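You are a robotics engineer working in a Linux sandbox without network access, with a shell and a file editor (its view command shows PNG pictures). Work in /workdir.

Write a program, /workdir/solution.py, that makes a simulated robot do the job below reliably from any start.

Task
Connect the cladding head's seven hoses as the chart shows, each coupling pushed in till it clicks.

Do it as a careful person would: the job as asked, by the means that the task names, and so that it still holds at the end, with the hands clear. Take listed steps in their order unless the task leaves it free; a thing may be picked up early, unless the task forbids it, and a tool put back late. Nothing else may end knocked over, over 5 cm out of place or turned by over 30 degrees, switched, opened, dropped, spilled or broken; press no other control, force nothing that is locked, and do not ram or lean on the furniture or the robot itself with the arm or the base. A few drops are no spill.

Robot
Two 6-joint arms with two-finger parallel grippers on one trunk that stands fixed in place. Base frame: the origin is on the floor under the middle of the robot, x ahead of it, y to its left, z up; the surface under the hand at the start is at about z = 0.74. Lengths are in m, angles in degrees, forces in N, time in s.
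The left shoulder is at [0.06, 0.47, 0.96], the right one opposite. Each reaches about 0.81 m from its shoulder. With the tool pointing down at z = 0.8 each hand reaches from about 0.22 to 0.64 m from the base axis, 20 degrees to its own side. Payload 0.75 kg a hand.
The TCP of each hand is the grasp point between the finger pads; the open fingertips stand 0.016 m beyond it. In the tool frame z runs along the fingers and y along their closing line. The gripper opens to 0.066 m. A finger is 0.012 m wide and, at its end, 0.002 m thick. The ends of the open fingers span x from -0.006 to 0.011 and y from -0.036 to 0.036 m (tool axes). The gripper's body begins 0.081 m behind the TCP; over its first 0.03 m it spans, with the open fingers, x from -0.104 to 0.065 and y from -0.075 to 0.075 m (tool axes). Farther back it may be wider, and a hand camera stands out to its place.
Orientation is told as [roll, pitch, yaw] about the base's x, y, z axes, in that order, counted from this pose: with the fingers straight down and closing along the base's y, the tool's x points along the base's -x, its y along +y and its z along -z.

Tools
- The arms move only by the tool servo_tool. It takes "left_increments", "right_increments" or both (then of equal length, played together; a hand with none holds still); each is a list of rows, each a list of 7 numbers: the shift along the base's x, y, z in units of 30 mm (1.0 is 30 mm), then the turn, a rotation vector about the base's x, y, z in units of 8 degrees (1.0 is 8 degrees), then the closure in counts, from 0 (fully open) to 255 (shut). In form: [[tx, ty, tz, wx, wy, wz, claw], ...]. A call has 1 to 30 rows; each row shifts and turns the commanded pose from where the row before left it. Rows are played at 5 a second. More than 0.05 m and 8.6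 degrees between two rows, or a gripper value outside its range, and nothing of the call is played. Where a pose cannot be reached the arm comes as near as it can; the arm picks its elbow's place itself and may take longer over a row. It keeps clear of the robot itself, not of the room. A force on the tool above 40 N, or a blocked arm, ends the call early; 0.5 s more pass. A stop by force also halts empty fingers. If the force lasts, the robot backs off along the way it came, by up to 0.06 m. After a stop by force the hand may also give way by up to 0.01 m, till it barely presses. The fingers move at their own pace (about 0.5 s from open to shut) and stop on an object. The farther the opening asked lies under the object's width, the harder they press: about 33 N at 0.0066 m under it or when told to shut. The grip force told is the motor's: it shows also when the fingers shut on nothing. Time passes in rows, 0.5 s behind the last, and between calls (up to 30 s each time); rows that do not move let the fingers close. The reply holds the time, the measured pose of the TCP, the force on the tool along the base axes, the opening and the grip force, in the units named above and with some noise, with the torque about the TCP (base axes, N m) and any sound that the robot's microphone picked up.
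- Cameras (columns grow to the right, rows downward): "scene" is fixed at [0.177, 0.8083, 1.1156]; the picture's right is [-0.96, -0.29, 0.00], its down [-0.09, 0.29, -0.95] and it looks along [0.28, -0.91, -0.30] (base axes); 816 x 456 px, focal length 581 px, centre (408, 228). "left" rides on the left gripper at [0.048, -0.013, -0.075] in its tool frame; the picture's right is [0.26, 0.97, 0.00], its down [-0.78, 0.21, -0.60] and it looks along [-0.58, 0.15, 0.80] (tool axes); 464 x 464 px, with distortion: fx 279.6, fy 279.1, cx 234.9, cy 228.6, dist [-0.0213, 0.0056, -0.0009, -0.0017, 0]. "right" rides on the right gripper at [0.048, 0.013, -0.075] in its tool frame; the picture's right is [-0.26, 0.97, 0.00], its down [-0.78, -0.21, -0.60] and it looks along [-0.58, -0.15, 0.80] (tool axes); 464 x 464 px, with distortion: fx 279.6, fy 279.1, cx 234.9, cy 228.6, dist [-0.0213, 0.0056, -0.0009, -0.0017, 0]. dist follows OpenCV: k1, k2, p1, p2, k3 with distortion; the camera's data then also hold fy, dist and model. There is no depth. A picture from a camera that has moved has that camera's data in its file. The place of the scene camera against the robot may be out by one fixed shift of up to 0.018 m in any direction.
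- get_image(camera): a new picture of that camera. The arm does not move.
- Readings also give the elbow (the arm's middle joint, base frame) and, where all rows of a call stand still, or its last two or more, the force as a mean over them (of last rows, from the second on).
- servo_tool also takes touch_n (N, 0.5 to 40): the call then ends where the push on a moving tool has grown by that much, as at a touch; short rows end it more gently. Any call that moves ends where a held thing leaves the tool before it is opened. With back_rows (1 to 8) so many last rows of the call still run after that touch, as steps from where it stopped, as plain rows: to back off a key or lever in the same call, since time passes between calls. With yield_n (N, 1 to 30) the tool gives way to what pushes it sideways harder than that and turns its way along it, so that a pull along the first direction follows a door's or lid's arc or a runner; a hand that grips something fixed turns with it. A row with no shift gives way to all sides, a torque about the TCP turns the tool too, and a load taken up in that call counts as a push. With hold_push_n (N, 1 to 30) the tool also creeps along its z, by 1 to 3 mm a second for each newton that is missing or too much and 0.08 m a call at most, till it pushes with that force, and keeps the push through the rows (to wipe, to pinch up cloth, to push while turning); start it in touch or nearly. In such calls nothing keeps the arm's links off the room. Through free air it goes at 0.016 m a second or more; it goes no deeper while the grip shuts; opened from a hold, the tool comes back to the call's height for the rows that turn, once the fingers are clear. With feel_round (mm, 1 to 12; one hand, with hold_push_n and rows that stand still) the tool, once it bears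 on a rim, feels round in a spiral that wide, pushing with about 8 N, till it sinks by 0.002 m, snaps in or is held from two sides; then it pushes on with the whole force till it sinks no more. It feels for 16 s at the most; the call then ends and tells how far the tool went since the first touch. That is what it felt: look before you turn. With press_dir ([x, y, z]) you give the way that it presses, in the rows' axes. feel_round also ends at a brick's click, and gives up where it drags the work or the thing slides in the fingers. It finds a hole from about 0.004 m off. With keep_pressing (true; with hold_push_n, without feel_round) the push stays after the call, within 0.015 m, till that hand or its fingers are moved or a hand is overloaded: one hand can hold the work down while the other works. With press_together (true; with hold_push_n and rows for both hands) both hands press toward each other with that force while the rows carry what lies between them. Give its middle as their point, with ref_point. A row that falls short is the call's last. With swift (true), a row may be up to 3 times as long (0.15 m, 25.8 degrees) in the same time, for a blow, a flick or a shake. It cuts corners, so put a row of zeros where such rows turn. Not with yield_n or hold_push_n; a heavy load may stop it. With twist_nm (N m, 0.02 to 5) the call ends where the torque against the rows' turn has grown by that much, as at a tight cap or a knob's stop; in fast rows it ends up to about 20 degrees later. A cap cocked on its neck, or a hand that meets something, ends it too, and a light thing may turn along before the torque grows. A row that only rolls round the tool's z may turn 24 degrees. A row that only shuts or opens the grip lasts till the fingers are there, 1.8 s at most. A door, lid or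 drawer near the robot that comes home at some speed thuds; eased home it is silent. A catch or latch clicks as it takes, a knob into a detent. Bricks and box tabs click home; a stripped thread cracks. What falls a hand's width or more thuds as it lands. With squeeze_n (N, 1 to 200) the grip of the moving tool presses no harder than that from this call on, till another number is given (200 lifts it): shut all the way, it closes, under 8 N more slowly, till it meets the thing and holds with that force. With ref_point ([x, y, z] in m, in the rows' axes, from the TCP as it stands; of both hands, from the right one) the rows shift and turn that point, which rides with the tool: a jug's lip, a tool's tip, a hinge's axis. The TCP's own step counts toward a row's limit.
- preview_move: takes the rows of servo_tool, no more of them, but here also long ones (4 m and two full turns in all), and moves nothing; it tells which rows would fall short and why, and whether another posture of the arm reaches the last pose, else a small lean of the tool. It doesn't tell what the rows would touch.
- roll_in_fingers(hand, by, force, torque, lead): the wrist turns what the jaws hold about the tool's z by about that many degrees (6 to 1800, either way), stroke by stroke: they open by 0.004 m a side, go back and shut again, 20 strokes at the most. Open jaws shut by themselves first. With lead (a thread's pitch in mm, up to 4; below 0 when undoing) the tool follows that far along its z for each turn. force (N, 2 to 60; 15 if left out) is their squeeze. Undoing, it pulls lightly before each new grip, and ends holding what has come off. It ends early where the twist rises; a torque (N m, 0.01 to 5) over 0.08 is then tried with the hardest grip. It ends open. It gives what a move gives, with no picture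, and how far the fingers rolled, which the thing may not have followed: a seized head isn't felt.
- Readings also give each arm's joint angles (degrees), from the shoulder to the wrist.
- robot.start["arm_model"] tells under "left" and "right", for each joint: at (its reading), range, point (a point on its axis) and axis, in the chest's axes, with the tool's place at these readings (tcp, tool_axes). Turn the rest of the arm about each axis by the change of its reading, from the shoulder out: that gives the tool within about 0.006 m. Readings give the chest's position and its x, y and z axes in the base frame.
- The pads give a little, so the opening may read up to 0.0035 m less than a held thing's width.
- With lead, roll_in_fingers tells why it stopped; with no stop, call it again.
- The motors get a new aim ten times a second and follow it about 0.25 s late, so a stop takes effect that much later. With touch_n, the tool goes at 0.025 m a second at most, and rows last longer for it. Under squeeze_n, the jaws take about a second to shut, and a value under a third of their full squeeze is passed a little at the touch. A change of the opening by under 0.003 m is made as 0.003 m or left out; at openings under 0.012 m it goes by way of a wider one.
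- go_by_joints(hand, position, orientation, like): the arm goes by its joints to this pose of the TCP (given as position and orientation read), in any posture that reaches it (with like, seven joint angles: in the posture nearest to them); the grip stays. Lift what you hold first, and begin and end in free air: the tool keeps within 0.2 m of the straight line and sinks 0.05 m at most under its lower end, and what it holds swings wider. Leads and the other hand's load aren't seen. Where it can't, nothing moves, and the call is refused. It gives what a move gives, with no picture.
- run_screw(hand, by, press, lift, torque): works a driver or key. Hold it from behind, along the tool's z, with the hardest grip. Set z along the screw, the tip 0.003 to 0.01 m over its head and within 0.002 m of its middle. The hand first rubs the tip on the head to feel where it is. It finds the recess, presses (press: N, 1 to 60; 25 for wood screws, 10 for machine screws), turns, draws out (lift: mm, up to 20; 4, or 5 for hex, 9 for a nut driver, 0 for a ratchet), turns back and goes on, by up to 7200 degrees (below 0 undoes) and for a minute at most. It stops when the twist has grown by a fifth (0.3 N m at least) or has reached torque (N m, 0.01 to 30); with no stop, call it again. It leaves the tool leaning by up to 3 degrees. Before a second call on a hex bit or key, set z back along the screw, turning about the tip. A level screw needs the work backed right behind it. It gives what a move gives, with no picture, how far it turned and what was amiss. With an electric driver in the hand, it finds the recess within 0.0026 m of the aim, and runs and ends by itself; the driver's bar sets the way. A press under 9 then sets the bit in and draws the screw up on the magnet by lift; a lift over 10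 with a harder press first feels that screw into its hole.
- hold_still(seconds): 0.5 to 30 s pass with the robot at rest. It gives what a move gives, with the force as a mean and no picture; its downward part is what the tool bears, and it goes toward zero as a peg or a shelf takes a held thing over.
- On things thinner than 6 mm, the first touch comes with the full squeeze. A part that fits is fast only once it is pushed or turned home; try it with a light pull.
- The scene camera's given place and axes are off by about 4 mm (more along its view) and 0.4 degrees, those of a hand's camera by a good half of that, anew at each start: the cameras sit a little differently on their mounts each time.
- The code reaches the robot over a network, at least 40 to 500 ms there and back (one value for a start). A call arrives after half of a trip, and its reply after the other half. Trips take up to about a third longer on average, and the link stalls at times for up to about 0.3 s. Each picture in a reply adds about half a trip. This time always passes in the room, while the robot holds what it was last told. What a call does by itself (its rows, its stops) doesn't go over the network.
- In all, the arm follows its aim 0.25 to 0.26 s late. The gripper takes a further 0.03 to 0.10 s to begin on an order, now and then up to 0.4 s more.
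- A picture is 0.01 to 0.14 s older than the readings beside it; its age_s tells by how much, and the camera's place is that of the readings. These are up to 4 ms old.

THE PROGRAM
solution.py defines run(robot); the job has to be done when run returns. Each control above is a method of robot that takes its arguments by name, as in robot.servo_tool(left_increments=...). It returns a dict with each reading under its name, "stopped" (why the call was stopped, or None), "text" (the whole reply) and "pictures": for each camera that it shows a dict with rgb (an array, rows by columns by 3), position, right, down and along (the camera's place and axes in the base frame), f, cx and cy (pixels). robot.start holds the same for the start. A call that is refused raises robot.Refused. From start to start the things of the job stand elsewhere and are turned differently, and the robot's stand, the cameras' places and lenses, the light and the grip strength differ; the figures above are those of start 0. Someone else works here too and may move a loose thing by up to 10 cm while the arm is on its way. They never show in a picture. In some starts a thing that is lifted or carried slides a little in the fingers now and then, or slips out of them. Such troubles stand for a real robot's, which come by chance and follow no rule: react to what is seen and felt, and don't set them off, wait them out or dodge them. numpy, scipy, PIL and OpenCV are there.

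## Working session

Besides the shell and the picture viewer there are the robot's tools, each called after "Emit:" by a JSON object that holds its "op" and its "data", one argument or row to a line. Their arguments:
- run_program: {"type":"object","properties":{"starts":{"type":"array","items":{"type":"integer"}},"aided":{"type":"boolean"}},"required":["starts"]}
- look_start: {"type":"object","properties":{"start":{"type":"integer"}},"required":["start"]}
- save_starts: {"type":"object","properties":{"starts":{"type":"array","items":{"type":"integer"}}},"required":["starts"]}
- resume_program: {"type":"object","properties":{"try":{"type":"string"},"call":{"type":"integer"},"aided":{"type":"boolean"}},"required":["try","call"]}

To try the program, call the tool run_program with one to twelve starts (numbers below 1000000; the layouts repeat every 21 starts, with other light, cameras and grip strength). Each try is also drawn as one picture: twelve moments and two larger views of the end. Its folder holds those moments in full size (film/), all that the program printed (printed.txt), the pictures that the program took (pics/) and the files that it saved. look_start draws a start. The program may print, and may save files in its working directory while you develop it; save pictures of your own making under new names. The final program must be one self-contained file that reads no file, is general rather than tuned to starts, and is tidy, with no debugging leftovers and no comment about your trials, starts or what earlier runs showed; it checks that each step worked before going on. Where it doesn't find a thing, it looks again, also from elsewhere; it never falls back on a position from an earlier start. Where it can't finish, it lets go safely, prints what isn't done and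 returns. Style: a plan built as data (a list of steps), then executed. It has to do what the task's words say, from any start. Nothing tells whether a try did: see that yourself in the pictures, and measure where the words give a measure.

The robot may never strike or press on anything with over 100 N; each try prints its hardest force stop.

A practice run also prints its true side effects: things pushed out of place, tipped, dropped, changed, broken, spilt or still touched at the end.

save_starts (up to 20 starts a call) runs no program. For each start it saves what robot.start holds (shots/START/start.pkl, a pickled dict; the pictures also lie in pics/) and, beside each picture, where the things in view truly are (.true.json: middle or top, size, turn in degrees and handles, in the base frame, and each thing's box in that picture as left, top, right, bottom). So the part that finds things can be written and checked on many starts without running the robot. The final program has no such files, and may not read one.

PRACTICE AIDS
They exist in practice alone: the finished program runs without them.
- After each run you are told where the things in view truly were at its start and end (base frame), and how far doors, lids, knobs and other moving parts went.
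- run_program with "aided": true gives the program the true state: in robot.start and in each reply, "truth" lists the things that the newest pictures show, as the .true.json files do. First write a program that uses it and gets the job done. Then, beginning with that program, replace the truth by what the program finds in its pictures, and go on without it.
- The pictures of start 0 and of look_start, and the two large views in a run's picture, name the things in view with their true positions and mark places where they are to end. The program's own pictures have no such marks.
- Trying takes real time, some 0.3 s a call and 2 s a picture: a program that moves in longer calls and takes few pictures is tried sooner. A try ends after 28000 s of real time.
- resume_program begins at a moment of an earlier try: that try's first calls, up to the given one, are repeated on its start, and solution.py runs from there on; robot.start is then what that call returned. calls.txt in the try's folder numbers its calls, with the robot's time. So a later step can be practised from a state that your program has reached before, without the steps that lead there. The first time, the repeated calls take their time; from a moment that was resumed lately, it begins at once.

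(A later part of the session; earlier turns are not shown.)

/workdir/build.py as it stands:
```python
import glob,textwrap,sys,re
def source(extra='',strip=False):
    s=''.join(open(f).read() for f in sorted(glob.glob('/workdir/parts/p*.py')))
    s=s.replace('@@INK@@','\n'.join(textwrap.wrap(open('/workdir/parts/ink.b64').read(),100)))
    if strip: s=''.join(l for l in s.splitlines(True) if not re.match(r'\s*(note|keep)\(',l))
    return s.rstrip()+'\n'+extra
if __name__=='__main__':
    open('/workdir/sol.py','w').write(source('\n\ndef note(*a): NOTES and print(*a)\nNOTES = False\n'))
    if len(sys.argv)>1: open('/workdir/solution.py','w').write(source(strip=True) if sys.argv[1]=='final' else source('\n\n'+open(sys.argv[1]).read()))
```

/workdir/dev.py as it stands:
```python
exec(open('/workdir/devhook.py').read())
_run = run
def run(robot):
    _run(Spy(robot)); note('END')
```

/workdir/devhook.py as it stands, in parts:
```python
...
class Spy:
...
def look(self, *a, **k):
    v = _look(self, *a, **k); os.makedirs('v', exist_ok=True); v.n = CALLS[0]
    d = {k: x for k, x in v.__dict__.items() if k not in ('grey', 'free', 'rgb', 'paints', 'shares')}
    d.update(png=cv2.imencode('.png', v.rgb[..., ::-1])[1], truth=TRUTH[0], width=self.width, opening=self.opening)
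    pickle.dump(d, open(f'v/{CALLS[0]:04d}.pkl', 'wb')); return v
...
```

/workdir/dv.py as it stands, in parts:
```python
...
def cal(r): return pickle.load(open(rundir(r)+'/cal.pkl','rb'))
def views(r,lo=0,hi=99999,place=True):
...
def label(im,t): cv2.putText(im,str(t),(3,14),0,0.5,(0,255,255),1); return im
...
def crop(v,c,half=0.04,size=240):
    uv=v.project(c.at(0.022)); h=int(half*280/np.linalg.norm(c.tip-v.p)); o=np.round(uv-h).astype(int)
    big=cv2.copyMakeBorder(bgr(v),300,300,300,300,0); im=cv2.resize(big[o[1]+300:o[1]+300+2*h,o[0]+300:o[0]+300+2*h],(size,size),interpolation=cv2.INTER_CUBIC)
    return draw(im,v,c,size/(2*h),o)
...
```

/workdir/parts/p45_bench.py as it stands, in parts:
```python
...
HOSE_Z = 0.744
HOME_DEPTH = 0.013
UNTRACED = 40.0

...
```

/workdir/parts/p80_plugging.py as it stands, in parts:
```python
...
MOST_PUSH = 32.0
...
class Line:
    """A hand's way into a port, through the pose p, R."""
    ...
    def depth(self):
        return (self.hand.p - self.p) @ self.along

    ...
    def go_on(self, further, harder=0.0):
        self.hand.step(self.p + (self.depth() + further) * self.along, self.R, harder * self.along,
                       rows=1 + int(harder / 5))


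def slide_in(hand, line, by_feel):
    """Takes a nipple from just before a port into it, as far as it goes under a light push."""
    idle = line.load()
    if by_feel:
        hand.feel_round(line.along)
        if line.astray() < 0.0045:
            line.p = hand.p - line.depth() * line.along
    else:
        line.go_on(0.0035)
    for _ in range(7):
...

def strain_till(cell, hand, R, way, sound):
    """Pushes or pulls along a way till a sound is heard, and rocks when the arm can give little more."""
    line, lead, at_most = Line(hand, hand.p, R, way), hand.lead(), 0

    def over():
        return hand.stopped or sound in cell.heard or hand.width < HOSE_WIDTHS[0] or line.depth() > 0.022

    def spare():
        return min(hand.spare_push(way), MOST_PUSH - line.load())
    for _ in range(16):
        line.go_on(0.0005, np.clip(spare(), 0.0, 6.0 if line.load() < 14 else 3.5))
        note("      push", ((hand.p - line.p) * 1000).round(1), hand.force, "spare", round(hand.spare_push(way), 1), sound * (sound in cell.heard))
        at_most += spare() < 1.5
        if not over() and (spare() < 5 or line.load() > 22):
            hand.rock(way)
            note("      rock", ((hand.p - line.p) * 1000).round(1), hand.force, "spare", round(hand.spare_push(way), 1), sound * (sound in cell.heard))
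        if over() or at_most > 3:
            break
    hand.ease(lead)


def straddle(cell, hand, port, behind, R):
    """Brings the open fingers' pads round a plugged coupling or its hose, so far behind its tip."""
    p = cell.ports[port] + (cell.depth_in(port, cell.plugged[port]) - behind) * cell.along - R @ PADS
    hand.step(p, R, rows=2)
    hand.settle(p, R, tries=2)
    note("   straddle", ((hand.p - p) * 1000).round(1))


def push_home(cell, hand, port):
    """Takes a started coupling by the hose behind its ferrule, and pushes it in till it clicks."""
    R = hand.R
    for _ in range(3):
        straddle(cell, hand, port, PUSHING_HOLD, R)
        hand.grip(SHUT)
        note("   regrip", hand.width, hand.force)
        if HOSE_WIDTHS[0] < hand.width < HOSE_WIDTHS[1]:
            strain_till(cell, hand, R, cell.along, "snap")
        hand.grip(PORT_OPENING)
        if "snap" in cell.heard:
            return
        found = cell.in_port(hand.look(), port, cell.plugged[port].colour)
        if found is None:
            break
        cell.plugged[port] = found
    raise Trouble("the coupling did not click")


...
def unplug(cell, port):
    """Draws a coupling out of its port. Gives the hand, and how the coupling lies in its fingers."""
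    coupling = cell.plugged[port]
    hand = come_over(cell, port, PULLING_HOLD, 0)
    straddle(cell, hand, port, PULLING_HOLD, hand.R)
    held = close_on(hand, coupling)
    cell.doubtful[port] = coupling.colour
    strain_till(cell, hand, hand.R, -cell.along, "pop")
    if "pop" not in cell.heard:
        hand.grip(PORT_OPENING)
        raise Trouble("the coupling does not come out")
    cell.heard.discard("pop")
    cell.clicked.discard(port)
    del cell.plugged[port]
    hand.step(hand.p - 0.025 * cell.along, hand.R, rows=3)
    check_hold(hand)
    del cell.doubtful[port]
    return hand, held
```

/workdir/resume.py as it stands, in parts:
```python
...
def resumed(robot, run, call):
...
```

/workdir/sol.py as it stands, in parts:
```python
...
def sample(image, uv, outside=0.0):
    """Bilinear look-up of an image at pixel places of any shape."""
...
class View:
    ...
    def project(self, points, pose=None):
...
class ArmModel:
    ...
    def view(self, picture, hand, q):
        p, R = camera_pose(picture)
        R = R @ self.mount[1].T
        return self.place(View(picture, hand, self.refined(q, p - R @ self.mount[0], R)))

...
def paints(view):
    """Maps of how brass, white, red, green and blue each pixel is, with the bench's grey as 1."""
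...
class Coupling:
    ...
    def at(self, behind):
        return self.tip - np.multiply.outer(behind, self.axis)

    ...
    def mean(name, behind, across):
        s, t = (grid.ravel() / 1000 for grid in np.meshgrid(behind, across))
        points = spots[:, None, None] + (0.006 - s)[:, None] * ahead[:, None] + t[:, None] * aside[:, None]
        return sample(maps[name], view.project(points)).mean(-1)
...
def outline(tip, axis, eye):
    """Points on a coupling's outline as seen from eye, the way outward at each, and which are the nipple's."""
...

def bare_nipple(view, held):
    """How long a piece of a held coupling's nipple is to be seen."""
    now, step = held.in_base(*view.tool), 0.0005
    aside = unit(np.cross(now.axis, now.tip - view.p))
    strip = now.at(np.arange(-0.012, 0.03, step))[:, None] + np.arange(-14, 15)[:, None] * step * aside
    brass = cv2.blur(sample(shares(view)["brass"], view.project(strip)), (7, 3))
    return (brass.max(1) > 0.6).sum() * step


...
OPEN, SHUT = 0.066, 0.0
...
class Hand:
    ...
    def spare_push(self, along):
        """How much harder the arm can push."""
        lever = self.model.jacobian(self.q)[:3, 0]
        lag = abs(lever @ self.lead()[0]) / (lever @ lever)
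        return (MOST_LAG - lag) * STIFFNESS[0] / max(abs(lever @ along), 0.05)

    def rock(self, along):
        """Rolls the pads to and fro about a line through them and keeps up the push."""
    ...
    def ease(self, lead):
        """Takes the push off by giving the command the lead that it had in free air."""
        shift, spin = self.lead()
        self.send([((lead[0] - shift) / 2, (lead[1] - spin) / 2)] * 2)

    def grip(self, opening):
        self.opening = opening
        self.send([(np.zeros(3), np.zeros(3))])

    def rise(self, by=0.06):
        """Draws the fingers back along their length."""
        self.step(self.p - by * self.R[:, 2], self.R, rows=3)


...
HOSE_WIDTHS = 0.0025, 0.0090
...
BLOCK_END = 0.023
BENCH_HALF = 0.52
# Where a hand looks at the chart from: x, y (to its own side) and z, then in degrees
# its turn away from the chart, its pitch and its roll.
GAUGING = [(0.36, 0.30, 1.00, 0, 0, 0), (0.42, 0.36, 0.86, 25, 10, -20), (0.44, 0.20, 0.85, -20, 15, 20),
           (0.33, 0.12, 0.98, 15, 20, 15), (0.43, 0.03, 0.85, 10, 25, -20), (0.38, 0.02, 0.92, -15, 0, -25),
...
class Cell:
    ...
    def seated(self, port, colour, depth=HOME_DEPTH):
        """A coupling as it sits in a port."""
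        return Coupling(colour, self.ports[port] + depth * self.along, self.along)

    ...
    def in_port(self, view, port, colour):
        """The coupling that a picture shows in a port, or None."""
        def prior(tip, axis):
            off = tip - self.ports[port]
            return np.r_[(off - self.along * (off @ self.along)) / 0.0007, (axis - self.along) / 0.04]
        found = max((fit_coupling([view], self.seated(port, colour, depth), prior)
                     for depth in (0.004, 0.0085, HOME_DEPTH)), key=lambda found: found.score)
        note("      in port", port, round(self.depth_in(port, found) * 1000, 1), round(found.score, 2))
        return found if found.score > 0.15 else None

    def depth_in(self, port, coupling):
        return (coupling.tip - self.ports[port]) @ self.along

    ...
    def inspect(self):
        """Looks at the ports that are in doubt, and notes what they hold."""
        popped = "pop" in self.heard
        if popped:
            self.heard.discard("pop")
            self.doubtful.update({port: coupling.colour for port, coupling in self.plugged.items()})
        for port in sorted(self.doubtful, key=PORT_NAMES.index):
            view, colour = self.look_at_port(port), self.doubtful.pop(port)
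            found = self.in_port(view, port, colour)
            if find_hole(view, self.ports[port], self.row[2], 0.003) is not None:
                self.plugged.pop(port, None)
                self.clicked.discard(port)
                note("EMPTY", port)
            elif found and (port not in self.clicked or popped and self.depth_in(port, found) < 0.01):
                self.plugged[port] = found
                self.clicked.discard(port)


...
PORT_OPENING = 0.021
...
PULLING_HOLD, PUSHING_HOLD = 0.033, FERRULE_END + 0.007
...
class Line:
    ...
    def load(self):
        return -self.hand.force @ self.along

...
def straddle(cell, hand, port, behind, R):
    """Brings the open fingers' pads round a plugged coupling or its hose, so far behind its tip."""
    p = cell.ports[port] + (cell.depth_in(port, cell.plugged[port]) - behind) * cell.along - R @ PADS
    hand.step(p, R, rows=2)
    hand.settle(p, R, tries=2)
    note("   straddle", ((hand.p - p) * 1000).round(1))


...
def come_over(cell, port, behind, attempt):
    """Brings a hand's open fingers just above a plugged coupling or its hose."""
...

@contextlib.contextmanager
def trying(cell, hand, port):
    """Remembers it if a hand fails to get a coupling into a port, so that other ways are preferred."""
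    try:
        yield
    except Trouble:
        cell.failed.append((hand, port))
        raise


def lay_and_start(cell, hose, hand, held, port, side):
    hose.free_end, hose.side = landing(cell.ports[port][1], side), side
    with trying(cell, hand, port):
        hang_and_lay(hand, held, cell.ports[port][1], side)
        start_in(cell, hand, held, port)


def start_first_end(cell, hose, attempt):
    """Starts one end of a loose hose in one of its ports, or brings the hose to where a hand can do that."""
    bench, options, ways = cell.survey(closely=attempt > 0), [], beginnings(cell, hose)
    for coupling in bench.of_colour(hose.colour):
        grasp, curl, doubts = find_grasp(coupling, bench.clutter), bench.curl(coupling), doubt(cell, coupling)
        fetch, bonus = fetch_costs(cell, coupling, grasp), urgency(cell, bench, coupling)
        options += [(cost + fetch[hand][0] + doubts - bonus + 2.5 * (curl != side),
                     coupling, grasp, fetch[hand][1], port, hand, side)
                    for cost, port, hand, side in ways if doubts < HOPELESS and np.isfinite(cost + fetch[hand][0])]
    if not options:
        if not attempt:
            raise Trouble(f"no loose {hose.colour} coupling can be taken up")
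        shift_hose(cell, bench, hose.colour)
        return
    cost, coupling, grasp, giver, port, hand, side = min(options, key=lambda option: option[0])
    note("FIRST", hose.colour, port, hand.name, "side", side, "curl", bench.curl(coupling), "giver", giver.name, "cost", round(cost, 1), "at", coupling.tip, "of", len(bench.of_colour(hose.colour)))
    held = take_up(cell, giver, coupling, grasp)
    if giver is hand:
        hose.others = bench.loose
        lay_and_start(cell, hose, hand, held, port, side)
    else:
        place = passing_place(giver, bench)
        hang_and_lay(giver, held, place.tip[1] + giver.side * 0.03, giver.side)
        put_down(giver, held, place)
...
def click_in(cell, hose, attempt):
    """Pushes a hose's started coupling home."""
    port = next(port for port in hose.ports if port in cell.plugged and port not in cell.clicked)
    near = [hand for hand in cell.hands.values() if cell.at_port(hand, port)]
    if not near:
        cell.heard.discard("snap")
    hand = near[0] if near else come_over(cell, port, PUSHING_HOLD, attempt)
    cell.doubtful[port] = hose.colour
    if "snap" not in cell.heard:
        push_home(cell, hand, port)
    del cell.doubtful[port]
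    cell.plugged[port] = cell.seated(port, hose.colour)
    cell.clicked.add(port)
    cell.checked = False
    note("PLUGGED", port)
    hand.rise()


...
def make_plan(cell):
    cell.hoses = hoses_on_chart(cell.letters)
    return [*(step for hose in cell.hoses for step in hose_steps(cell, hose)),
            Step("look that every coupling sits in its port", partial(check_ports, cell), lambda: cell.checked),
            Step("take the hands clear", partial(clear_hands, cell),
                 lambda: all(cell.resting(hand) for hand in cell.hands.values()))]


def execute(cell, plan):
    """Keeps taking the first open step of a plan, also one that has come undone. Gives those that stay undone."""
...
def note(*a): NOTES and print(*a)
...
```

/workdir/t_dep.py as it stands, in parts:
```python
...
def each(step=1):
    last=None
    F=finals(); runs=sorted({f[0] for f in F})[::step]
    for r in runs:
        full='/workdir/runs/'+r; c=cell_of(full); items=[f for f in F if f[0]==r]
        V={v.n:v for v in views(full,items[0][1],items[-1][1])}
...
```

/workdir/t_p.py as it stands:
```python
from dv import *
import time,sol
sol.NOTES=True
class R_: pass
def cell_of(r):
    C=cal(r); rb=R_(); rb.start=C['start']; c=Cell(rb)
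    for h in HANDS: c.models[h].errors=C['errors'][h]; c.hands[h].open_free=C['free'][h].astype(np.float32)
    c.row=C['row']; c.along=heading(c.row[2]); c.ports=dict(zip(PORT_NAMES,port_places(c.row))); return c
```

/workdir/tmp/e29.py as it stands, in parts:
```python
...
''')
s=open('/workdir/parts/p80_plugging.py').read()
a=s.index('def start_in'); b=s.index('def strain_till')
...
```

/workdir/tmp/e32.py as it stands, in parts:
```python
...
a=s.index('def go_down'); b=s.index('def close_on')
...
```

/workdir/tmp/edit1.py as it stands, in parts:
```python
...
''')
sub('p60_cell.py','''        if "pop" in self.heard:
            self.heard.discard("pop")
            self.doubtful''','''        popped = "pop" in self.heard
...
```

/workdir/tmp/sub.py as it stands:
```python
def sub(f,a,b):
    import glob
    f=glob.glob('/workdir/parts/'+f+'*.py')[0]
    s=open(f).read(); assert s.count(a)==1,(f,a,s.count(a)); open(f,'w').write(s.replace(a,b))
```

```bash
cd /workdir && cat > t_dep2.py <<'E'
from t_dep import *
res={(r,p):fs for r,p,fs in pickle.load(open('tmp/dep.pkl','rb'))}
ims=[]
for r,c,v,port,col in each():
    d,s=max(res[r,port],key=lambda f:f[1])
    if d<12.7 or d>17.2 or (port=='COLD' and len(ims)<4):
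        ims.append(label(crop(v,c.seated(port,col,d/1000),half=0.035,size=230),f'{r[4:]} {port} {d:.1f}'))
        print(r,port,[(round(a,1),round(b,2)) for a,b in np.array(res[r,port]).tolist()])
ims=ims[:24]; ims+=[ims[0]*0]*(-len(ims)%6)
cv2.imwrite('tmp/a.png',np.vstack([np.hstack(ims[i:i+6]) for i in range(0,len(ims),6)]))
E
python3 t_dep2.py
```

```text
029_start1 COLD [(3.4, 0.36), (7.6, 0.33), (11.3, 0.46), (11.3, 0.46), (13.3, 0.53), (17.9, 0.37)]
029_start1 ARGON [(2.9, 0.38), (9.8, 0.48), (9.8, 0.48), (12.6, 0.52), (14.5, 0.49), (14.6, 0.49)]
029_start10 COLD [(4.4, 0.3), (8.6, 0.35), (8.6, 0.35), (12.1, 0.44), (14.7, 0.46), (14.7, 0.46)]
029_start10 ARGON [(4.0, 0.38), (4.0, 0.38), (11.2, 0.48), (11.3, 0.51), (14.4, 0.49), (15.7, 0.5)]
029_start12 COLD [(4.2, 0.32), (8.4, 0.34), (8.4, 0.34), (12.0, 0.47), (14.6, 0.44), (14.6, 0.43)]
029_start13 COLD [(3.8, 0.28), (7.9, 0.32), (7.9, 0.32), (12.1, 0.48), (14.5, 0.41), (14.5, 0.41)]
029_start14 COLD [(3.4, 0.26), (7.3, 0.33), (10.4, 0.46), (10.4, 0.43), (14.0, 0.42), (17.4, 0.36)]
029_start15 COLD [(4.0, 0.25), (8.3, 0.33), (8.3, 0.33), (12.4, 0.47), (12.4, 0.47), (14.6, 0.4)]
029_start16 COLD [(4.1, 0.14), (8.1, 0.34), (8.1, 0.34), (12.3, 0.51), (13.8, 0.38), (15.0, 0.38)]
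029_start20 COLD [(3.8, 0.29), (11.3, 0.41), (11.4, 0.49), (11.3, 0.49), (14.2, 0.4), (14.2, 0.39)]
030_start210 C [(6.6, 0.31), (7.8, 0.34), (9.9, 0.33), (12.5, 0.47), (15.0, 0.44), (16.9, 0.41)]
030_start210 IN [(4.0, 0.25), (9.7, 0.35), (9.5, 0.35), (12.6, 0.61), (12.6, 0.61), (16.6, 0.33)]
030_start211 B [(5.2, 0.27), (6.6, 0.25), (11.5, 0.42), (11.9, 0.42), (15.3, 0.41), (17.3, 0.55)]
030_start211 C [(5.8, 0.25), (9.0, 0.31), (11.5, 0.42), (11.5, 0.41), (14.5, 0.48), (17.4, 0.52)]
030_start211 COLD [(3.8, 0.27), (7.8, 0.31), (11.5, 0.47), (11.5, 0.47), (14.3, 0.4), (14.3, 0.4)]
030_start213 GAS [(11.8, 0.3), (12.4, 0.36), (12.5, 0.38), (12.6, 0.38), (12.6, 0.38), (16.0, 0.28)]
030_start217 D [(5.1, 0.25), (8.6, 0.42), (8.6, 0.42), (12.2, 0.59), (13.6, 0.44), (15.1, 0.48)]
030_start217 COLD [(4.1, 0.32), (8.4, 0.34), (8.4, 0.34), (12.2, 0.49), (14.4, 0.48), (14.4, 0.48)]
030_start219 B [(0.7, 0.17), (9.6, 0.31), (9.6, 0.31), (12.4, 0.38), (15.7, 0.55), (17.7, 0.59)]
030_start219 COLD [(3.5, 0.24), (9.2, 0.32), (10.9, 0.44), (10.9, 0.44), (13.9, 0.38), (17.5, 0.28)]
030_start227 COLD [(3.5, 0.32), (7.7, 0.35), (11.1, 0.45), (11.1, 0.45), (14.1, 0.4), (17.8, 0.35)]
030_start229 OUT [(9.0, 0.36), (9.2, 0.36), (9.1, 0.36), (12.0, 0.58), (12.2, 0.58), (12.5, 0.58)]
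```

View /workdir/tmp/a.png

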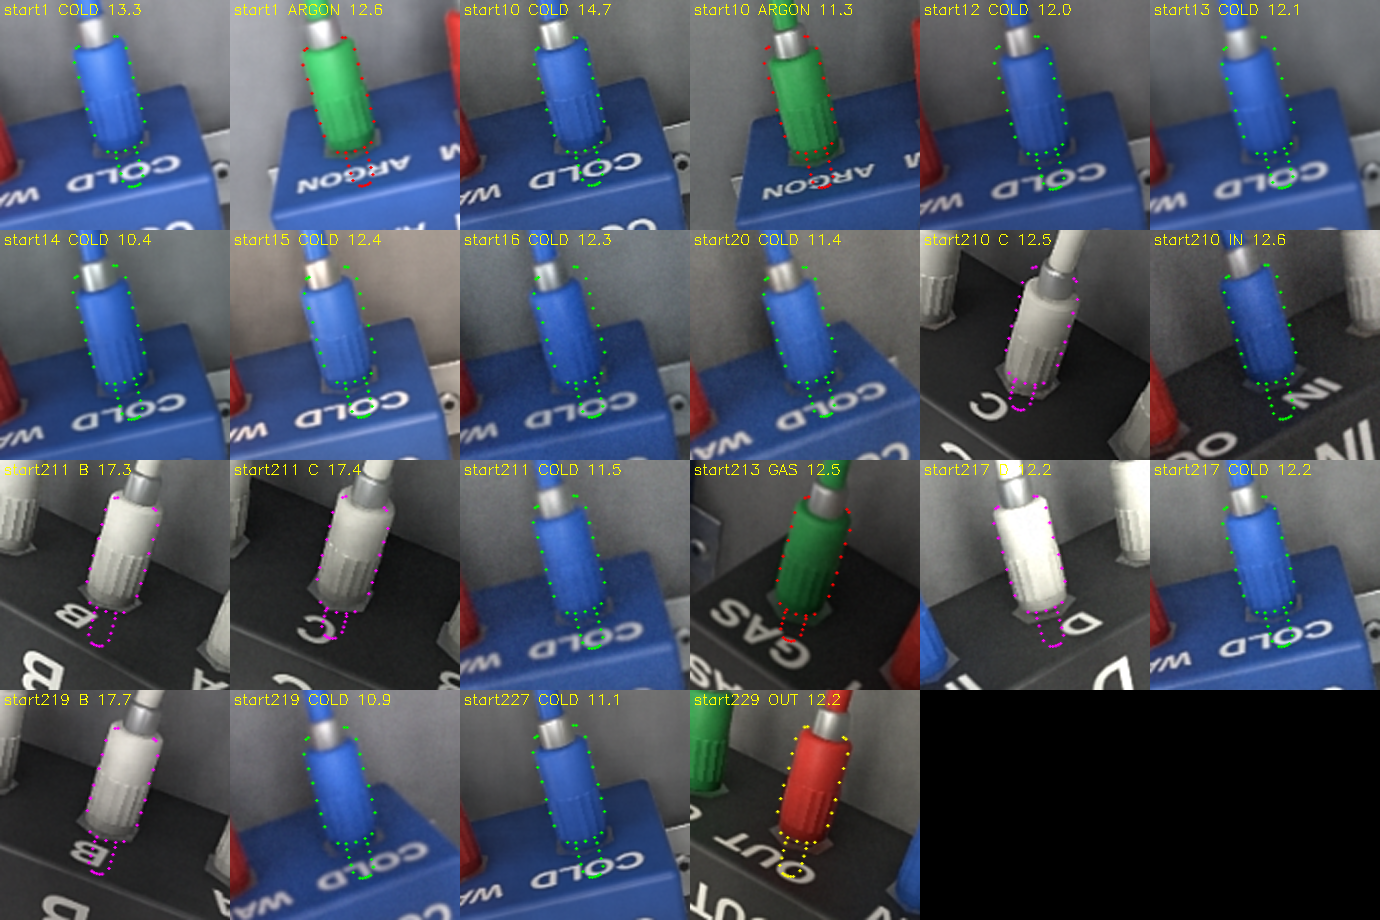

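```bash
cd /workdir && cat > t_dep3.py <<'E'
from t_dep import *
def shoulder(view, coupling, shifts, offs):
    rim = outline(coupling.tip, coupling.axis, view.p)[0][-4:]
    along = (shifts[:, None] + np.r_[offs, -offs])[..., None, None] * coupling.axis
    values = sample(paints(view)[coupling.colour], view.project(rim + along)).mean(-1)
    step = values[:, :len(offs)].mean(1) - values[:, len(offs):].mean(1)
    return shifts[step.argmax()], step.max()
D={}; D2={}
for r,c,v,port,col in each():
    f=c.in_port(v,port,col)
    d0=c.depth_in(port,f)
    s,h=shoulder(v,f,np.arange(0.002,0.019,0.00025)-d0,np.array([0.0005,0.001,0.0015]))
    D.setdefault(port,[]).append((d0+s)*1000)
    s,h=shoulder(v,c.seated(port,col,0),np.arange(0.002,0.019,0.00025),np.array([0.0005,0.001,0.0015]))
    D2.setdefault(port,[]).append(s*1000)
    if r=='030_start217' and port=='D': print('the short one',D[port][-1],D2[port][-1])
for p in D: print(p,np.sort(D[p]).round(1))
for p in D: print(p,np.sort(D2[p]).round(1))
E
python3 t_dep3.py
```

```text
the short one 12.750000000000009 12.750000000000009
1 [13.8 14.3 14.5 14.5 14.5 14.5 14.5 14.8 14.8 14.8 14.8 15.  15.  15.3 15.3 15.3 15.3 15.5 15.5 15.5 15.5 15.8 16.  16. ]
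2 [14.  14.  14.  14.3 14.5 14.5 14.5 14.5 14.5 14.5 14.5 14.8 14.8 14.8 14.8 15.  15.  15.  15.  15.3 15.5 15.5 15.5 15.5]
3 [14.3 14.3 14.5 14.5 14.5 14.5 14.8 15.  15.  15.  15.  15.  15.  15.3 15.3 15.3 15.3 15.3 15.5 15.5 15.8 15.8 15.8 16. ]
4 [14.3 14.5 14.5 14.8 14.8 14.8 15.  15.  15.  15.  15.  15.  15.  15.  15.  15.  15.  15.3 15.3 15.3 15.3 15.5 15.8 15.8]
A [13.8 14.5 14.5 14.8 14.8 15.  15.  15.  15.  15.  15.  15.  15.  15.  15.3 15.3 15.5 15.5 15.5 15.5 15.5 15.5 15.5 16.3]
B [14.  14.  14.3 14.3 14.3 14.3 14.3 14.8 15.  15.  15.  15.3 15.3 15.3 15.3 15.3 15.3 15.3 15.8 15.8 15.8 16.3 16.3 16.5]
C [13.5 13.5 14.  14.  14.  14.  14.  14.  14.3 14.3 14.3 14.5 14.5 14.8 14.8 15.  15.  15.3 15.3 15.3 15.3 15.8 15.8 16. ]
D [12.8 13.5 13.5 13.8 13.8 14.  14.  14.  14.  14.  14.3 14.3 14.3 14.3 14.3 14.5 14.8 14.8 15.  15.  15.  15.3 15.5 16.3]
IN [13.  13.3 13.5 14.  14.3 14.3 14.3 14.3 14.5 14.5 14.5 14.5 14.5 14.5 14.8 14.8 14.8 14.8 14.8 14.8 14.8 15.  15.  15.3]
OUT [12.8 13.3 13.5 13.8 13.8 14.  14.  14.  14.  14.3 14.3 14.3 14.3 14.3 14.5 14.5 14.5 14.5 14.8 14.8 14.8 14.8 15.  15.5]
GAS [13.  13.3 13.3 13.5 13.8 14.  14.  14.3 14.3 14.5 14.5 14.5 14.5 14.5 14.5 14.8 14.8 14.8 15.  15.  15.  15.5 15.5 15.8]
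COLD [13.5 14.  14.  14.3 14.3 14.3 14.3 14.5 14.5 14.5 14.5 14.5 14.5 14.5 14.5 14.8 14.8 14.8 14.8 14.8 15.  15.  15.  15.3]
WARM [13.3 13.8 14.  14.  14.  14.  14.  14.  14.3 14.3 14.3 14.5 14.5 14.5 14.5 14.5 14.5 14.8 14.8 14.8 14.8 15.  15.  15. ]
ARGON [12.8 13.3 13.8 14.  14.  14.  14.  14.3 14.3 14.3 14.3 14.3 14.5 14.5 14.5 14.5 14.5 14.5 14.8 14.8 15.  15.  15.  15.3]
1 [14.  14.5 15.  15.  15.3 15.3 15.3 15.5 15.5 15.5 15.8 15.8 15.8 15.8 15.8 16.  16.  16.3 16.5 16.5 16.8 16.8 17.3 18.3]
2 [14.3 14.3 14.3 14.5 14.8 14.8 15.3 15.3 15.3 15.3 15.3 15.3 15.3 15.3 15.5 15.8 15.8 15.8 15.8 16.  16.3 16.5 16.5 16.8]
3 [14.3 14.5 14.5 14.5 14.8 15.  15.  15.  15.  15.  15.  15.3 15.3 15.5 15.5 15.8 15.8 15.8 15.8 16.3 16.3 16.5 16.5 16.5]
4 [14.5 14.5 14.5 14.8 14.8 15.  15.  15.  15.  15.  15.3 15.3 15.3 15.5 15.5 15.8 15.8 15.8 15.8 15.8 16.  16.  16.3 16.8]
A [13.5 14.5 14.8 15.  15.  15.  15.3 15.3 15.3 15.3 15.3 15.5 15.5 15.5 15.5 15.5 15.8 15.8 15.8 16.  16.3 16.5 16.5 17.3]
B [14.  14.3 14.5 14.5 14.5 14.5 14.8 15.  15.  15.  15.3 15.3 15.5 15.5 15.5 15.5 15.5 15.8 15.8 16.  16.  16.3 16.5 16.5]
C [13.3 13.8 14.3 14.3 14.3 14.5 14.5 14.5 14.8 14.8 15.  15.  15.  15.3 15.3 15.5 15.5 15.8 15.8 15.8 15.8 16.  16.  16.3]
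D [12.8 14.  14.3 14.3 14.5 14.5 14.5 14.8 14.8 14.8 14.8 15.  15.  15.3 15.3 15.5 15.5 15.5 15.8 16.5 17.  17.  18.  18.5]
IN [13.  13.5 14.  14.3 14.3 14.5 14.5 14.5 14.5 14.5 14.8 14.8 14.8 14.8 14.8 14.8 14.8 14.8 15.  15.  15.3 15.3 15.5 15.8]
OUT [13.  13.5 13.8 14.  14.  14.  14.  14.3 14.3 14.3 14.3 14.5 14.5 14.5 14.5 14.8 14.8 14.8 14.8 15.  15.  15.  15.  15.5]
GAS [13.3 13.8 13.8 14.  14.3 14.3 14.5 14.5 14.5 14.8 14.8 14.8 14.8 14.8 14.8 14.8 15.  15.  15.  15.3 15.8 15.8 16.  17. ]
COLD [13.5 14.  14.3 14.3 14.3 14.5 14.5 14.5 14.5 14.8 14.8 14.8 14.8 15.  15.  15.  15.  15.3 15.3 15.3 15.3 15.3 15.3 15.8]
WARM [13.3 13.8 14.  14.  14.  14.  14.  14.3 14.3 14.5 14.5 14.5 14.5 14.5 14.8 14.8 14.8 14.8 14.8 14.8 15.3 15.3 15.5 15.5]
ARGON [12.8 13.3 14.  14.  14.3 14.3 14.3 14.3 14.3 14.5 14.5 14.5 14.5 14.8 14.8 14.8 15.  15.  15.3 15.3 15.3 15.5 15.5 15.5]
```

```bash
cd /workdir && cp -r parts old/parts_b && sed -n 1,14p parts/p45_bench.py && cat > tmp/e1.py <<'E'
from sub import sub
sub('p45', 'HOME_DEPTH = 0.013\n', '')
sub('p60', 'BENCH_HALF = 0.52\n', '''BENCH_HALF = 0.52
# How deep a nipple sits in its port when it is home, and at what depth it stands proud.
HOME_DEPTH, PROUD_DEPTH = 0.014, 0.0126
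''')
sub('p40', '''def bare_nipple(view, held):''', '''def by_shoulder(view, coupling, shifts):
    """A coupling, shifted along its axis to where a picture shows the rear end of its body most clearly."""
    rim = outline(coupling.tip, coupling.axis, view.p)[0][-4:]
    near = np.array([-3, -2, -1, 1, 2, 3]) * 0.0005
    points = rim + (shifts[:, None] + near)[..., None, None] * coupling.axis
    steps = sample(paints(view)[coupling.colour], view.project(points)).mean(-1) @ np.sign(near)
    return Coupling(coupling.colour, coupling.at(-shifts[steps.argmax()]), coupling.axis, coupling.score)


def bare_nipple(view, held):''')
sub('p60', '''                     for depth in (0.004, 0.0085, HOME_DEPTH)), key=lambda found: found.score)
''', '''                     for depth in (0.004, 0.009, HOME_DEPTH)), key=lambda found: found.score)
        found = by_shoulder(view, found, np.arange(0.002, 0.019, 0.00025) - self.depth_in(port, found))
''')
sub('p60', '''        popped = "pop" in self.heard
        if popped:
''', '''        if "pop" in self.heard:
''')
sub('p60', '''(port not in self.clicked or popped and self.depth_in(port, found) < 0.01):''', '''(port not in self.clicked or self.depth_in(port, found) < PROUD_DEPTH):''')
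sub('p80', '''                       rows=1 + int(harder / 5))
''', '''                       rows=1 + int(harder / 5))

    def spare(self):
        """How much harder the hand can and may press."""
        return min(self.hand.spare_push(self.along), MOST_PUSH - self.load())

    def press_harder(self):
        self.go_on(0.0005, np.clip(self.spare(), 0.0, 6.0 if self.load() < 14 else 3.5))

    def broken_off(self):
        return self.hand.stopped or self.hand.width < HOSE_WIDTHS[0] or self.depth() > 0.022
''')
s=open('/workdir/parts/p80_plugging.py').read()
a,b=s.index('def strain_till'),s.index('def straddle')
s=s[:a]+'''@contextlib.contextmanager
def straining(hand, R, way):
    """Gives the line along which a hand pushes or pulls, and takes the strain off afterward."""
    lead = hand.lead()
    yield Line(hand, hand.p, R, way)
    hand.ease(lead)


def strain_till(cell, line, sound):
    """Presses till a sound is heard, and rocks when the arm can give little more. Gives the load that it took."""
    hand, at_most, load = line.hand, 0, 0.0

    def over():
        return sound in cell.heard or line.broken_off()
    for _ in range(16):
        load = max(load, line.load())
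        line.press_harder()
        note("      push", ((hand.p - line.p) * 1000).round(1), hand.force, "spare", round(hand.spare_push(line.along), 1), sound * (sound in cell.heard))
        at_most += line.spare() < 1.5
        if not over() and (line.spare() < 5 or line.load() > 22):
            load = max(load, line.load())
            hand.rock(line.along)
            note("      rock", ((hand.p - line.p) * 1000).round(1), hand.force, "spare", round(hand.spare_push(line.along), 1), sound * (sound in cell.heard))
        if over() or at_most > 3:
            break
    return load


def press_to_stop(line, load):
    """Presses on a little harder than it took to click, as the click comes just before the coupling's stop."""
    for _ in range(3):
        if not line.broken_off() and line.load() < max(load, 16) + 2 and line.spare() > 1:
            line.press_harder()
            note("      on", ((line.hand.p - line.p) * 1000).round(1), line.hand.force, round(load, 1))
    if not line.broken_off() and line.load() < 26:
        line.hand.rock(line.along)
        note("      on, rocked", ((line.hand.p - line.p) * 1000).round(1), line.hand.force, round(load, 1))


'''+s[b:]
open('/workdir/parts/p80_plugging.py','w').write(s)
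sub('p80', '''and pushes it in till it clicks."""''', '''and pushes it in till it clicks and stops."""''')
sub('p80', '''            strain_till(cell, hand, R, cell.along, "snap")
''', '''            with straining(hand, R, cell.along) as line:
                press_to_stop(line, strain_till(cell, line, "snap"))
''')
sub('p80', '''        cell.plugged[port] = found
    raise''', '''        if cell.depth_in(port, found) > PROUD_DEPTH:
            return
        cell.plugged[port] = found
    raise''')
sub('p80', '''    strain_till(cell, hand, hand.R, -cell.along, "pop")
''', '''    with straining(hand, hand.R, -cell.along) as line:
        strain_till(cell, line, "pop")
''')
sub('p90', '''    if "snap" not in cell.heard:
        push_home(cell, hand, port)
''', '''    push_home(cell, hand, port)
''')
sub('p90', 'look that every coupling sits in its port', 'look that every coupling sits fully in its port')
E
cd tmp && python3 e1.py && cd .. && python3 build.py && cat > t_dep4.py <<'E'
from t_p import *
sol.NOTES=False
c=cell_of('/workdir/runs/030_start217'); y=c.ports['D'][1]
for r in ('032_start217','033_start217'):
    for v in views('/workdir/runs/'+r):
        t=[o['centre'][0] for o in v.truth if 'coupling' in o['name'] and abs(o['centre'][1]-y)<0.012 and o['centre'][0]>0.49]
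        f=c.in_port(v,'D','white'); print(r,v.n,v.opening,t,f and (round(c.depth_in('D',f)*1000,1),round(f.score,2)))
# looks from the plugging pose after a push without a click
import re
for d in sorted(glob.glob('/workdir/runs/02[6789]_*')+glob.glob('/workdir/runs/030_*')):
    if not glob.glob(d+'/cal.pkl'): continue
    L=open(d+'/notes.txt').read().split('\n'); c=None
    for a,l in zip(L,L[1:]):
        if 'in port' in l and ('push' in a or 'rock' in a or 'regrip' in a or '>>' in a):
            c=c or cell_of(d); n=int(l.split()[0][1:]); port=l.split()[5]; v=views(d,n,n)[0]
            col=dict(IN='blue',COLD='blue',OUT='red',WARM='red',GAS='green',ARGON='green').get(port,'white')
            t=[o['centre'][0] for o in v.truth or [] if 'coupling' in o['name'] and abs(o['centre'][1]-c.ports[port][1])<0.012 and o['centre'][2]>0.77]
            f=c.in_port(v,port,col); print(d[14:],n,port,v.opening,t,l.split()[6:],f and (round(c.depth_in(port,f)*1000,1),round(f.score,2)))
E
python3 t_dep4.py
```

```text
# ---------------------------------------------------------------- the hoses on the bench

MAP_PIXEL = 0.0015
MAP_CORNER = np.array([0.14, -0.72])
HOSE_STEP, HOSE_STEPS = 0.005, 79
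HOSE_Z = 0.744
HOME_DEPTH = 0.013
UNTRACED = 40.0


def map_at(chart, points):
    return sample(chart, (points[..., 1::-1] - MAP_CORNER[::-1]) / MAP_PIXEL)


032_start217 220 0.021 [0.531] (np.float64(12.5), 0.47)
032_start217 224 0.0 [0.531] (np.float64(12.7), 0.27)
032_start217 226 0.0 [0.531] (np.float64(12.8), 0.28)
032_start217 228 0.0 [0.531] (np.float64(12.7), 0.27)
032_start217 230 0.0 [0.531] (np.float64(12.8), 0.27)
032_start217 232 0.0 [0.531] (np.float64(13.0), 0.28)
032_start217 234 0.0 [0.531] (np.float64(13.0), 0.27)
032_start217 236 0.0 [0.531] (np.float64(12.2), 0.26)
032_start217 238 0.0 [] None
033_start217 220 0.021 [0.531] (np.float64(11.7), 0.5)
033_start217 226 0.0 [0.531] (np.float64(16.2), 0.24)
033_start217 228 0.0 [0.531] (np.float64(15.5), 0.24)
033_start217 230 0.0 [0.531] (np.float64(18.7), 0.29)
033_start217 232 0.0 [0.533] (np.float64(18.8), 0.23)
033_start217 235 0.021 [0.533] (np.float64(13.2), 0.44)
033_start217 237 0.021 [0.533] (np.float64(14.0), 0.34)
033_start217 241 0.021 [0.533] (np.float64(13.7), 0.47)
033_start217 247 0.0 [0.533] (np.float64(14.0), 0.26)
033_start217 249 0.0 [0.533] (np.float64(14.0), 0.26)
033_start217 251 0.0 [0.533] (np.float64(14.0), 0.26)
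033_start217 253 0.0 [0.533] (np.float64(14.0), 0.25)
033_start217 255 0.0 [0.533] (np.float64(13.7), 0.26)
033_start217 257 0.0 [0.532] (np.float64(13.0), 0.25)
033_start217 259 0.0 [0.531] (np.float64(13.0), 0.25)
033_start217 261 0.0 [0.531] (np.float64(12.5), 0.24)
033_start217 263 0.0 [0.531] (np.float64(12.2), 0.24)
033_start217 265 0.0 [0.529] (np.float64(10.7), 0.3)
033_start217 267 0.0 [0.529] (np.float64(10.5), 0.34)
033_start217 269 0.0 [0.529] (np.float64(10.2), 0.33)
028_start15 996 COLD 0.021 [] ['11.0', '0.13'] None
028_start19 652 3 0.021 [] ['1.4', '0.14'] None
029_start10 852 A 0.021 [] ['18.2', '0.15'] None
```

```bash
cd /workdir && cat > tmp/e2.py <<'E'
from sub import sub
sub('p80', 'if cell.depth_in(port, found) > PROUD_DEPTH:', 'if found.score > 0.3 and cell.depth_in(port, found) > PROUD_DEPTH:')
E
cd tmp && python3 e2.py && cd .. && cat > exp11.py <<'E'
exec(open('/workdir/devhook.py').read())
exec(open('/workdir/resume.py').read())
def where(cell, hand, port):
    hand.look()
    y = cell.ports[port][1]
    x = [o['centre'][0] for o in TRUTH[0] if 'coupling' in o['name'] and abs(o['centre'][1] - y) < 0.012 and o['centre'][0] > 0.49]
    note('TRUE', port, x, cell.heard); return x[0] if x else 0
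def run(robot):
    cell, plan = resumed(Spy(robot), '030_start217', 216)
    port = 'D'; hose = next(h for h in cell.hoses if port in h.ports)
    steps = [s for s in plan if s.title == f'click in one end of {hose}'] + plan[-2:]
    note('UNDONE', [s.title for s in execute(cell, steps)])
    hand = come_over(cell, port, PULLING_HOLD, 0)
    where(cell, hand, port)
    straddle(cell, hand, port, PULLING_HOLD, hand.R); hand.grip(SHUT)
    with straining(hand, hand.R, -cell.along) as line:
        for _ in range(20):
            line.go_on(0.0005, 2.0)
            if where(cell, hand, port) < 0.5305 or hand.stopped: break
    hand.grip(PORT_OPENING); hand.rise(); where(cell, hand, port)
    cell.checked = False
    note('UNDONE', [s.title for s in execute(cell, steps)])
    hand = come_over(cell, port, PULLING_HOLD, 0)
    where(cell, hand, port)
    print(''.join(l[:130] + '\n' for l in open('notes.txt').read().split('\n')))
E
python3 build.py exp11.py
```

```text
(no output)
```

Emit:
{"op": "resume_program", "data": {
  "try": "030_start217",
  "call": 216,
  "aided": true
}}

```text
start 217: the program ran to its end; ended at 333 s after 73 calls; force stops 0; side effects: none; picture: runs/034_start217/film.png
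truly, at the start (base frame, m): white hose middle [0.422, 0.346, 0.744]; white hose coupling middle [0.54, 0.301, 0.747], turned -123.0 degrees; white hose coupling middle [0.511, 0.256, 0.747], turned -123.0 degrees; white hose middle [0.264, 0.073, 0.744]; white hose coupling middle [0.39, 0.061, 0.747], turned -108.0 degrees; white hose coupling middle [0.373, 0.009, 0.747], turned -108.0 degrees; white hose middle [0.362, -0.121, 0.745]; white hose coupling middle [0.476, -0.086, 0.747], turned -89.0 degrees; white hose coupling middle [0.491, -0.13, 0.747], turned -83.0 degrees; white hose middle [0.359, -0.358, 0.744]; white hose coupling middle [0.465, -0.297, 0.747], turned -66.0 degrees; white hose coupling middle [0.486, -0.347, 0.747], turned -66.0 degrees; blue hose middle [0.302, -0.203, 0.744]; blue hose coupling middle [0.419, -0.156, 0.747], turned -81.0 degrees; blue hose coupling middle [0.428, -0.21, 0.747], turned -81.0 degrees; red hose middle [0.319, -0.468, 0.744]
truly, at the end (base frame, m): white hose middle [0.422, 0.346, 0.744]; white hose coupling middle [0.54, 0.301, 0.747], turned -123.0 degrees; white hose coupling middle [0.511, 0.256, 0.747], turned -123.0 degrees; white hose middle [0.264, 0.073, 0.744]; white hose coupling middle [0.39, 0.061, 0.747], turned -108.0 degrees; white hose coupling middle [0.373, 0.01, 0.747], turned -108.0 degrees; white hose middle [0.353, -0.081, 0.753]; white hose coupling middle [0.254, 0.072, 0.747], turned 25.0 degrees; white hose coupling middle [0.533, -0.1, 0.778], turned -91.0 degrees; white hose middle [0.359, -0.358, 0.744]; white hose coupling middle [0.465, -0.297, 0.747], turned -66.0 degrees; white hose coupling middle [0.486, -0.347, 0.747], turned -66.0 degrees; blue hose middle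 [0.302, -0.203, 0.744]; blue hose coupling middle [0.419, -0.156, 0.747], turned -81.0 degrees; blue hose coupling middle [0.428, -0.21, 0.747], turned -81.0 degrees; red hose middle [0.319, -0.468, 0.744]
[218 251s 3r]       in port D 13.0 0.62
[220 253s 5r]       in port GAS 14.7 0.52
[222 255s 6r]       in port ARGON 14.8 0.56
[223 258s 7r] UNDONE []
[227 263s 11r] TRUE D [0.531] set()
[230 266s 12r]    straddle [-0.4 -0.4 -2.8]
[233 268s 15r] TRUE D [0.531] set()
[235 269s 16r] TRUE D [0.531] set()
[237 270s 18r] TRUE D [0.531] set()
[239 271s 19r] TRUE D [0.531] set()
[241 272s 20r] TRUE D [0.531] set()
[243 273s 22r] TRUE D [0.531] set()
[245 274s 23r] TRUE D [0.53] set()
[249 278s 27r] TRUE D [0.529] set()
[251 280s 28r]       in port D 10.7 0.63
[253 281s 30r]       in port GAS 14.7 0.52
[255 283s 31r]       in port ARGON 14.5 0.58
[260 290s 34r]    straddle [ 0.6 -0.2 -0.5]
[261 291s 35r]    regrip 0.0048 [-1.1 -1.6  0.5]
[262 292s 37r]       push [ 0.9 -0.3 -0.5] [-4.1  1.   0.9] spare 14.1 
[263 293s 38r]       push [ 2.1 -1.3 -0.1] [-13.9  -3.3   1. ] spare 8.6 
[264 294s 40r]       push [ 6.5 -1.4  0.9] [-19.1  -2.7  -0.6] spare 3.4 
[265 297s 45r]       rock [ 7.3  0.6 -3. ] [-15.    1.4   6.3] spare 3.1 
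[266 298s 47r]       push [ 6.8 -1.2 -0.8] [-12.4   5.4  -1.3] spare -0.6 
[267 301s 52r]       rock [ 7.5 -0.6 -0.5] [-15.9   3.5   0.9] spare -0.5 
[268 302s 53r]       push [ 8.1 -0.3 -0.1] [-18.9   2.1  -0.7] spare -0.0 
[269 305s 58r]       rock [ 7.8  0.4 -0.7] [-16.2   1.6   0.9] spare -0.3 
[270 306s 60r]       push [ 7.6 -0.1 -0.5] [-17.8  -0.1   0.5] spare -0.8 
[271 309s 66r]       rock [8.4 0.5 0.1] [-18.7   1.4   0.5] spare -0.7 
[272 310s 67r]       push [ 8.3 -0.5  0.1] [-17.6   3.4  -0.1] spare -0.4 
[273 313s 73r]       rock [ 8.   0.2 -0. ] [-15.8   3.2   0.6] spare -0.6 
[274 316s 78r]       on, rocked [ 8.   0.3 -0.1] [-16.7   2.2   0.6] 19.1
[277 318s 82r]       in port D 13.2 0.44
[277 318s 82r] PLUGGED D
[280 321s 84r]       in port D 13.8 0.56
[282 323s 86r]       in port GAS 15.2 0.51
[284 325s 87r]       in port ARGON 14.5 0.52
[285 327s 88r] UNDONE []
[289 333s 92r] TRUE D [0.533] set()
```

```bash
cd /workdir && python3 build.py dev.py
```

```text
(no output)
```

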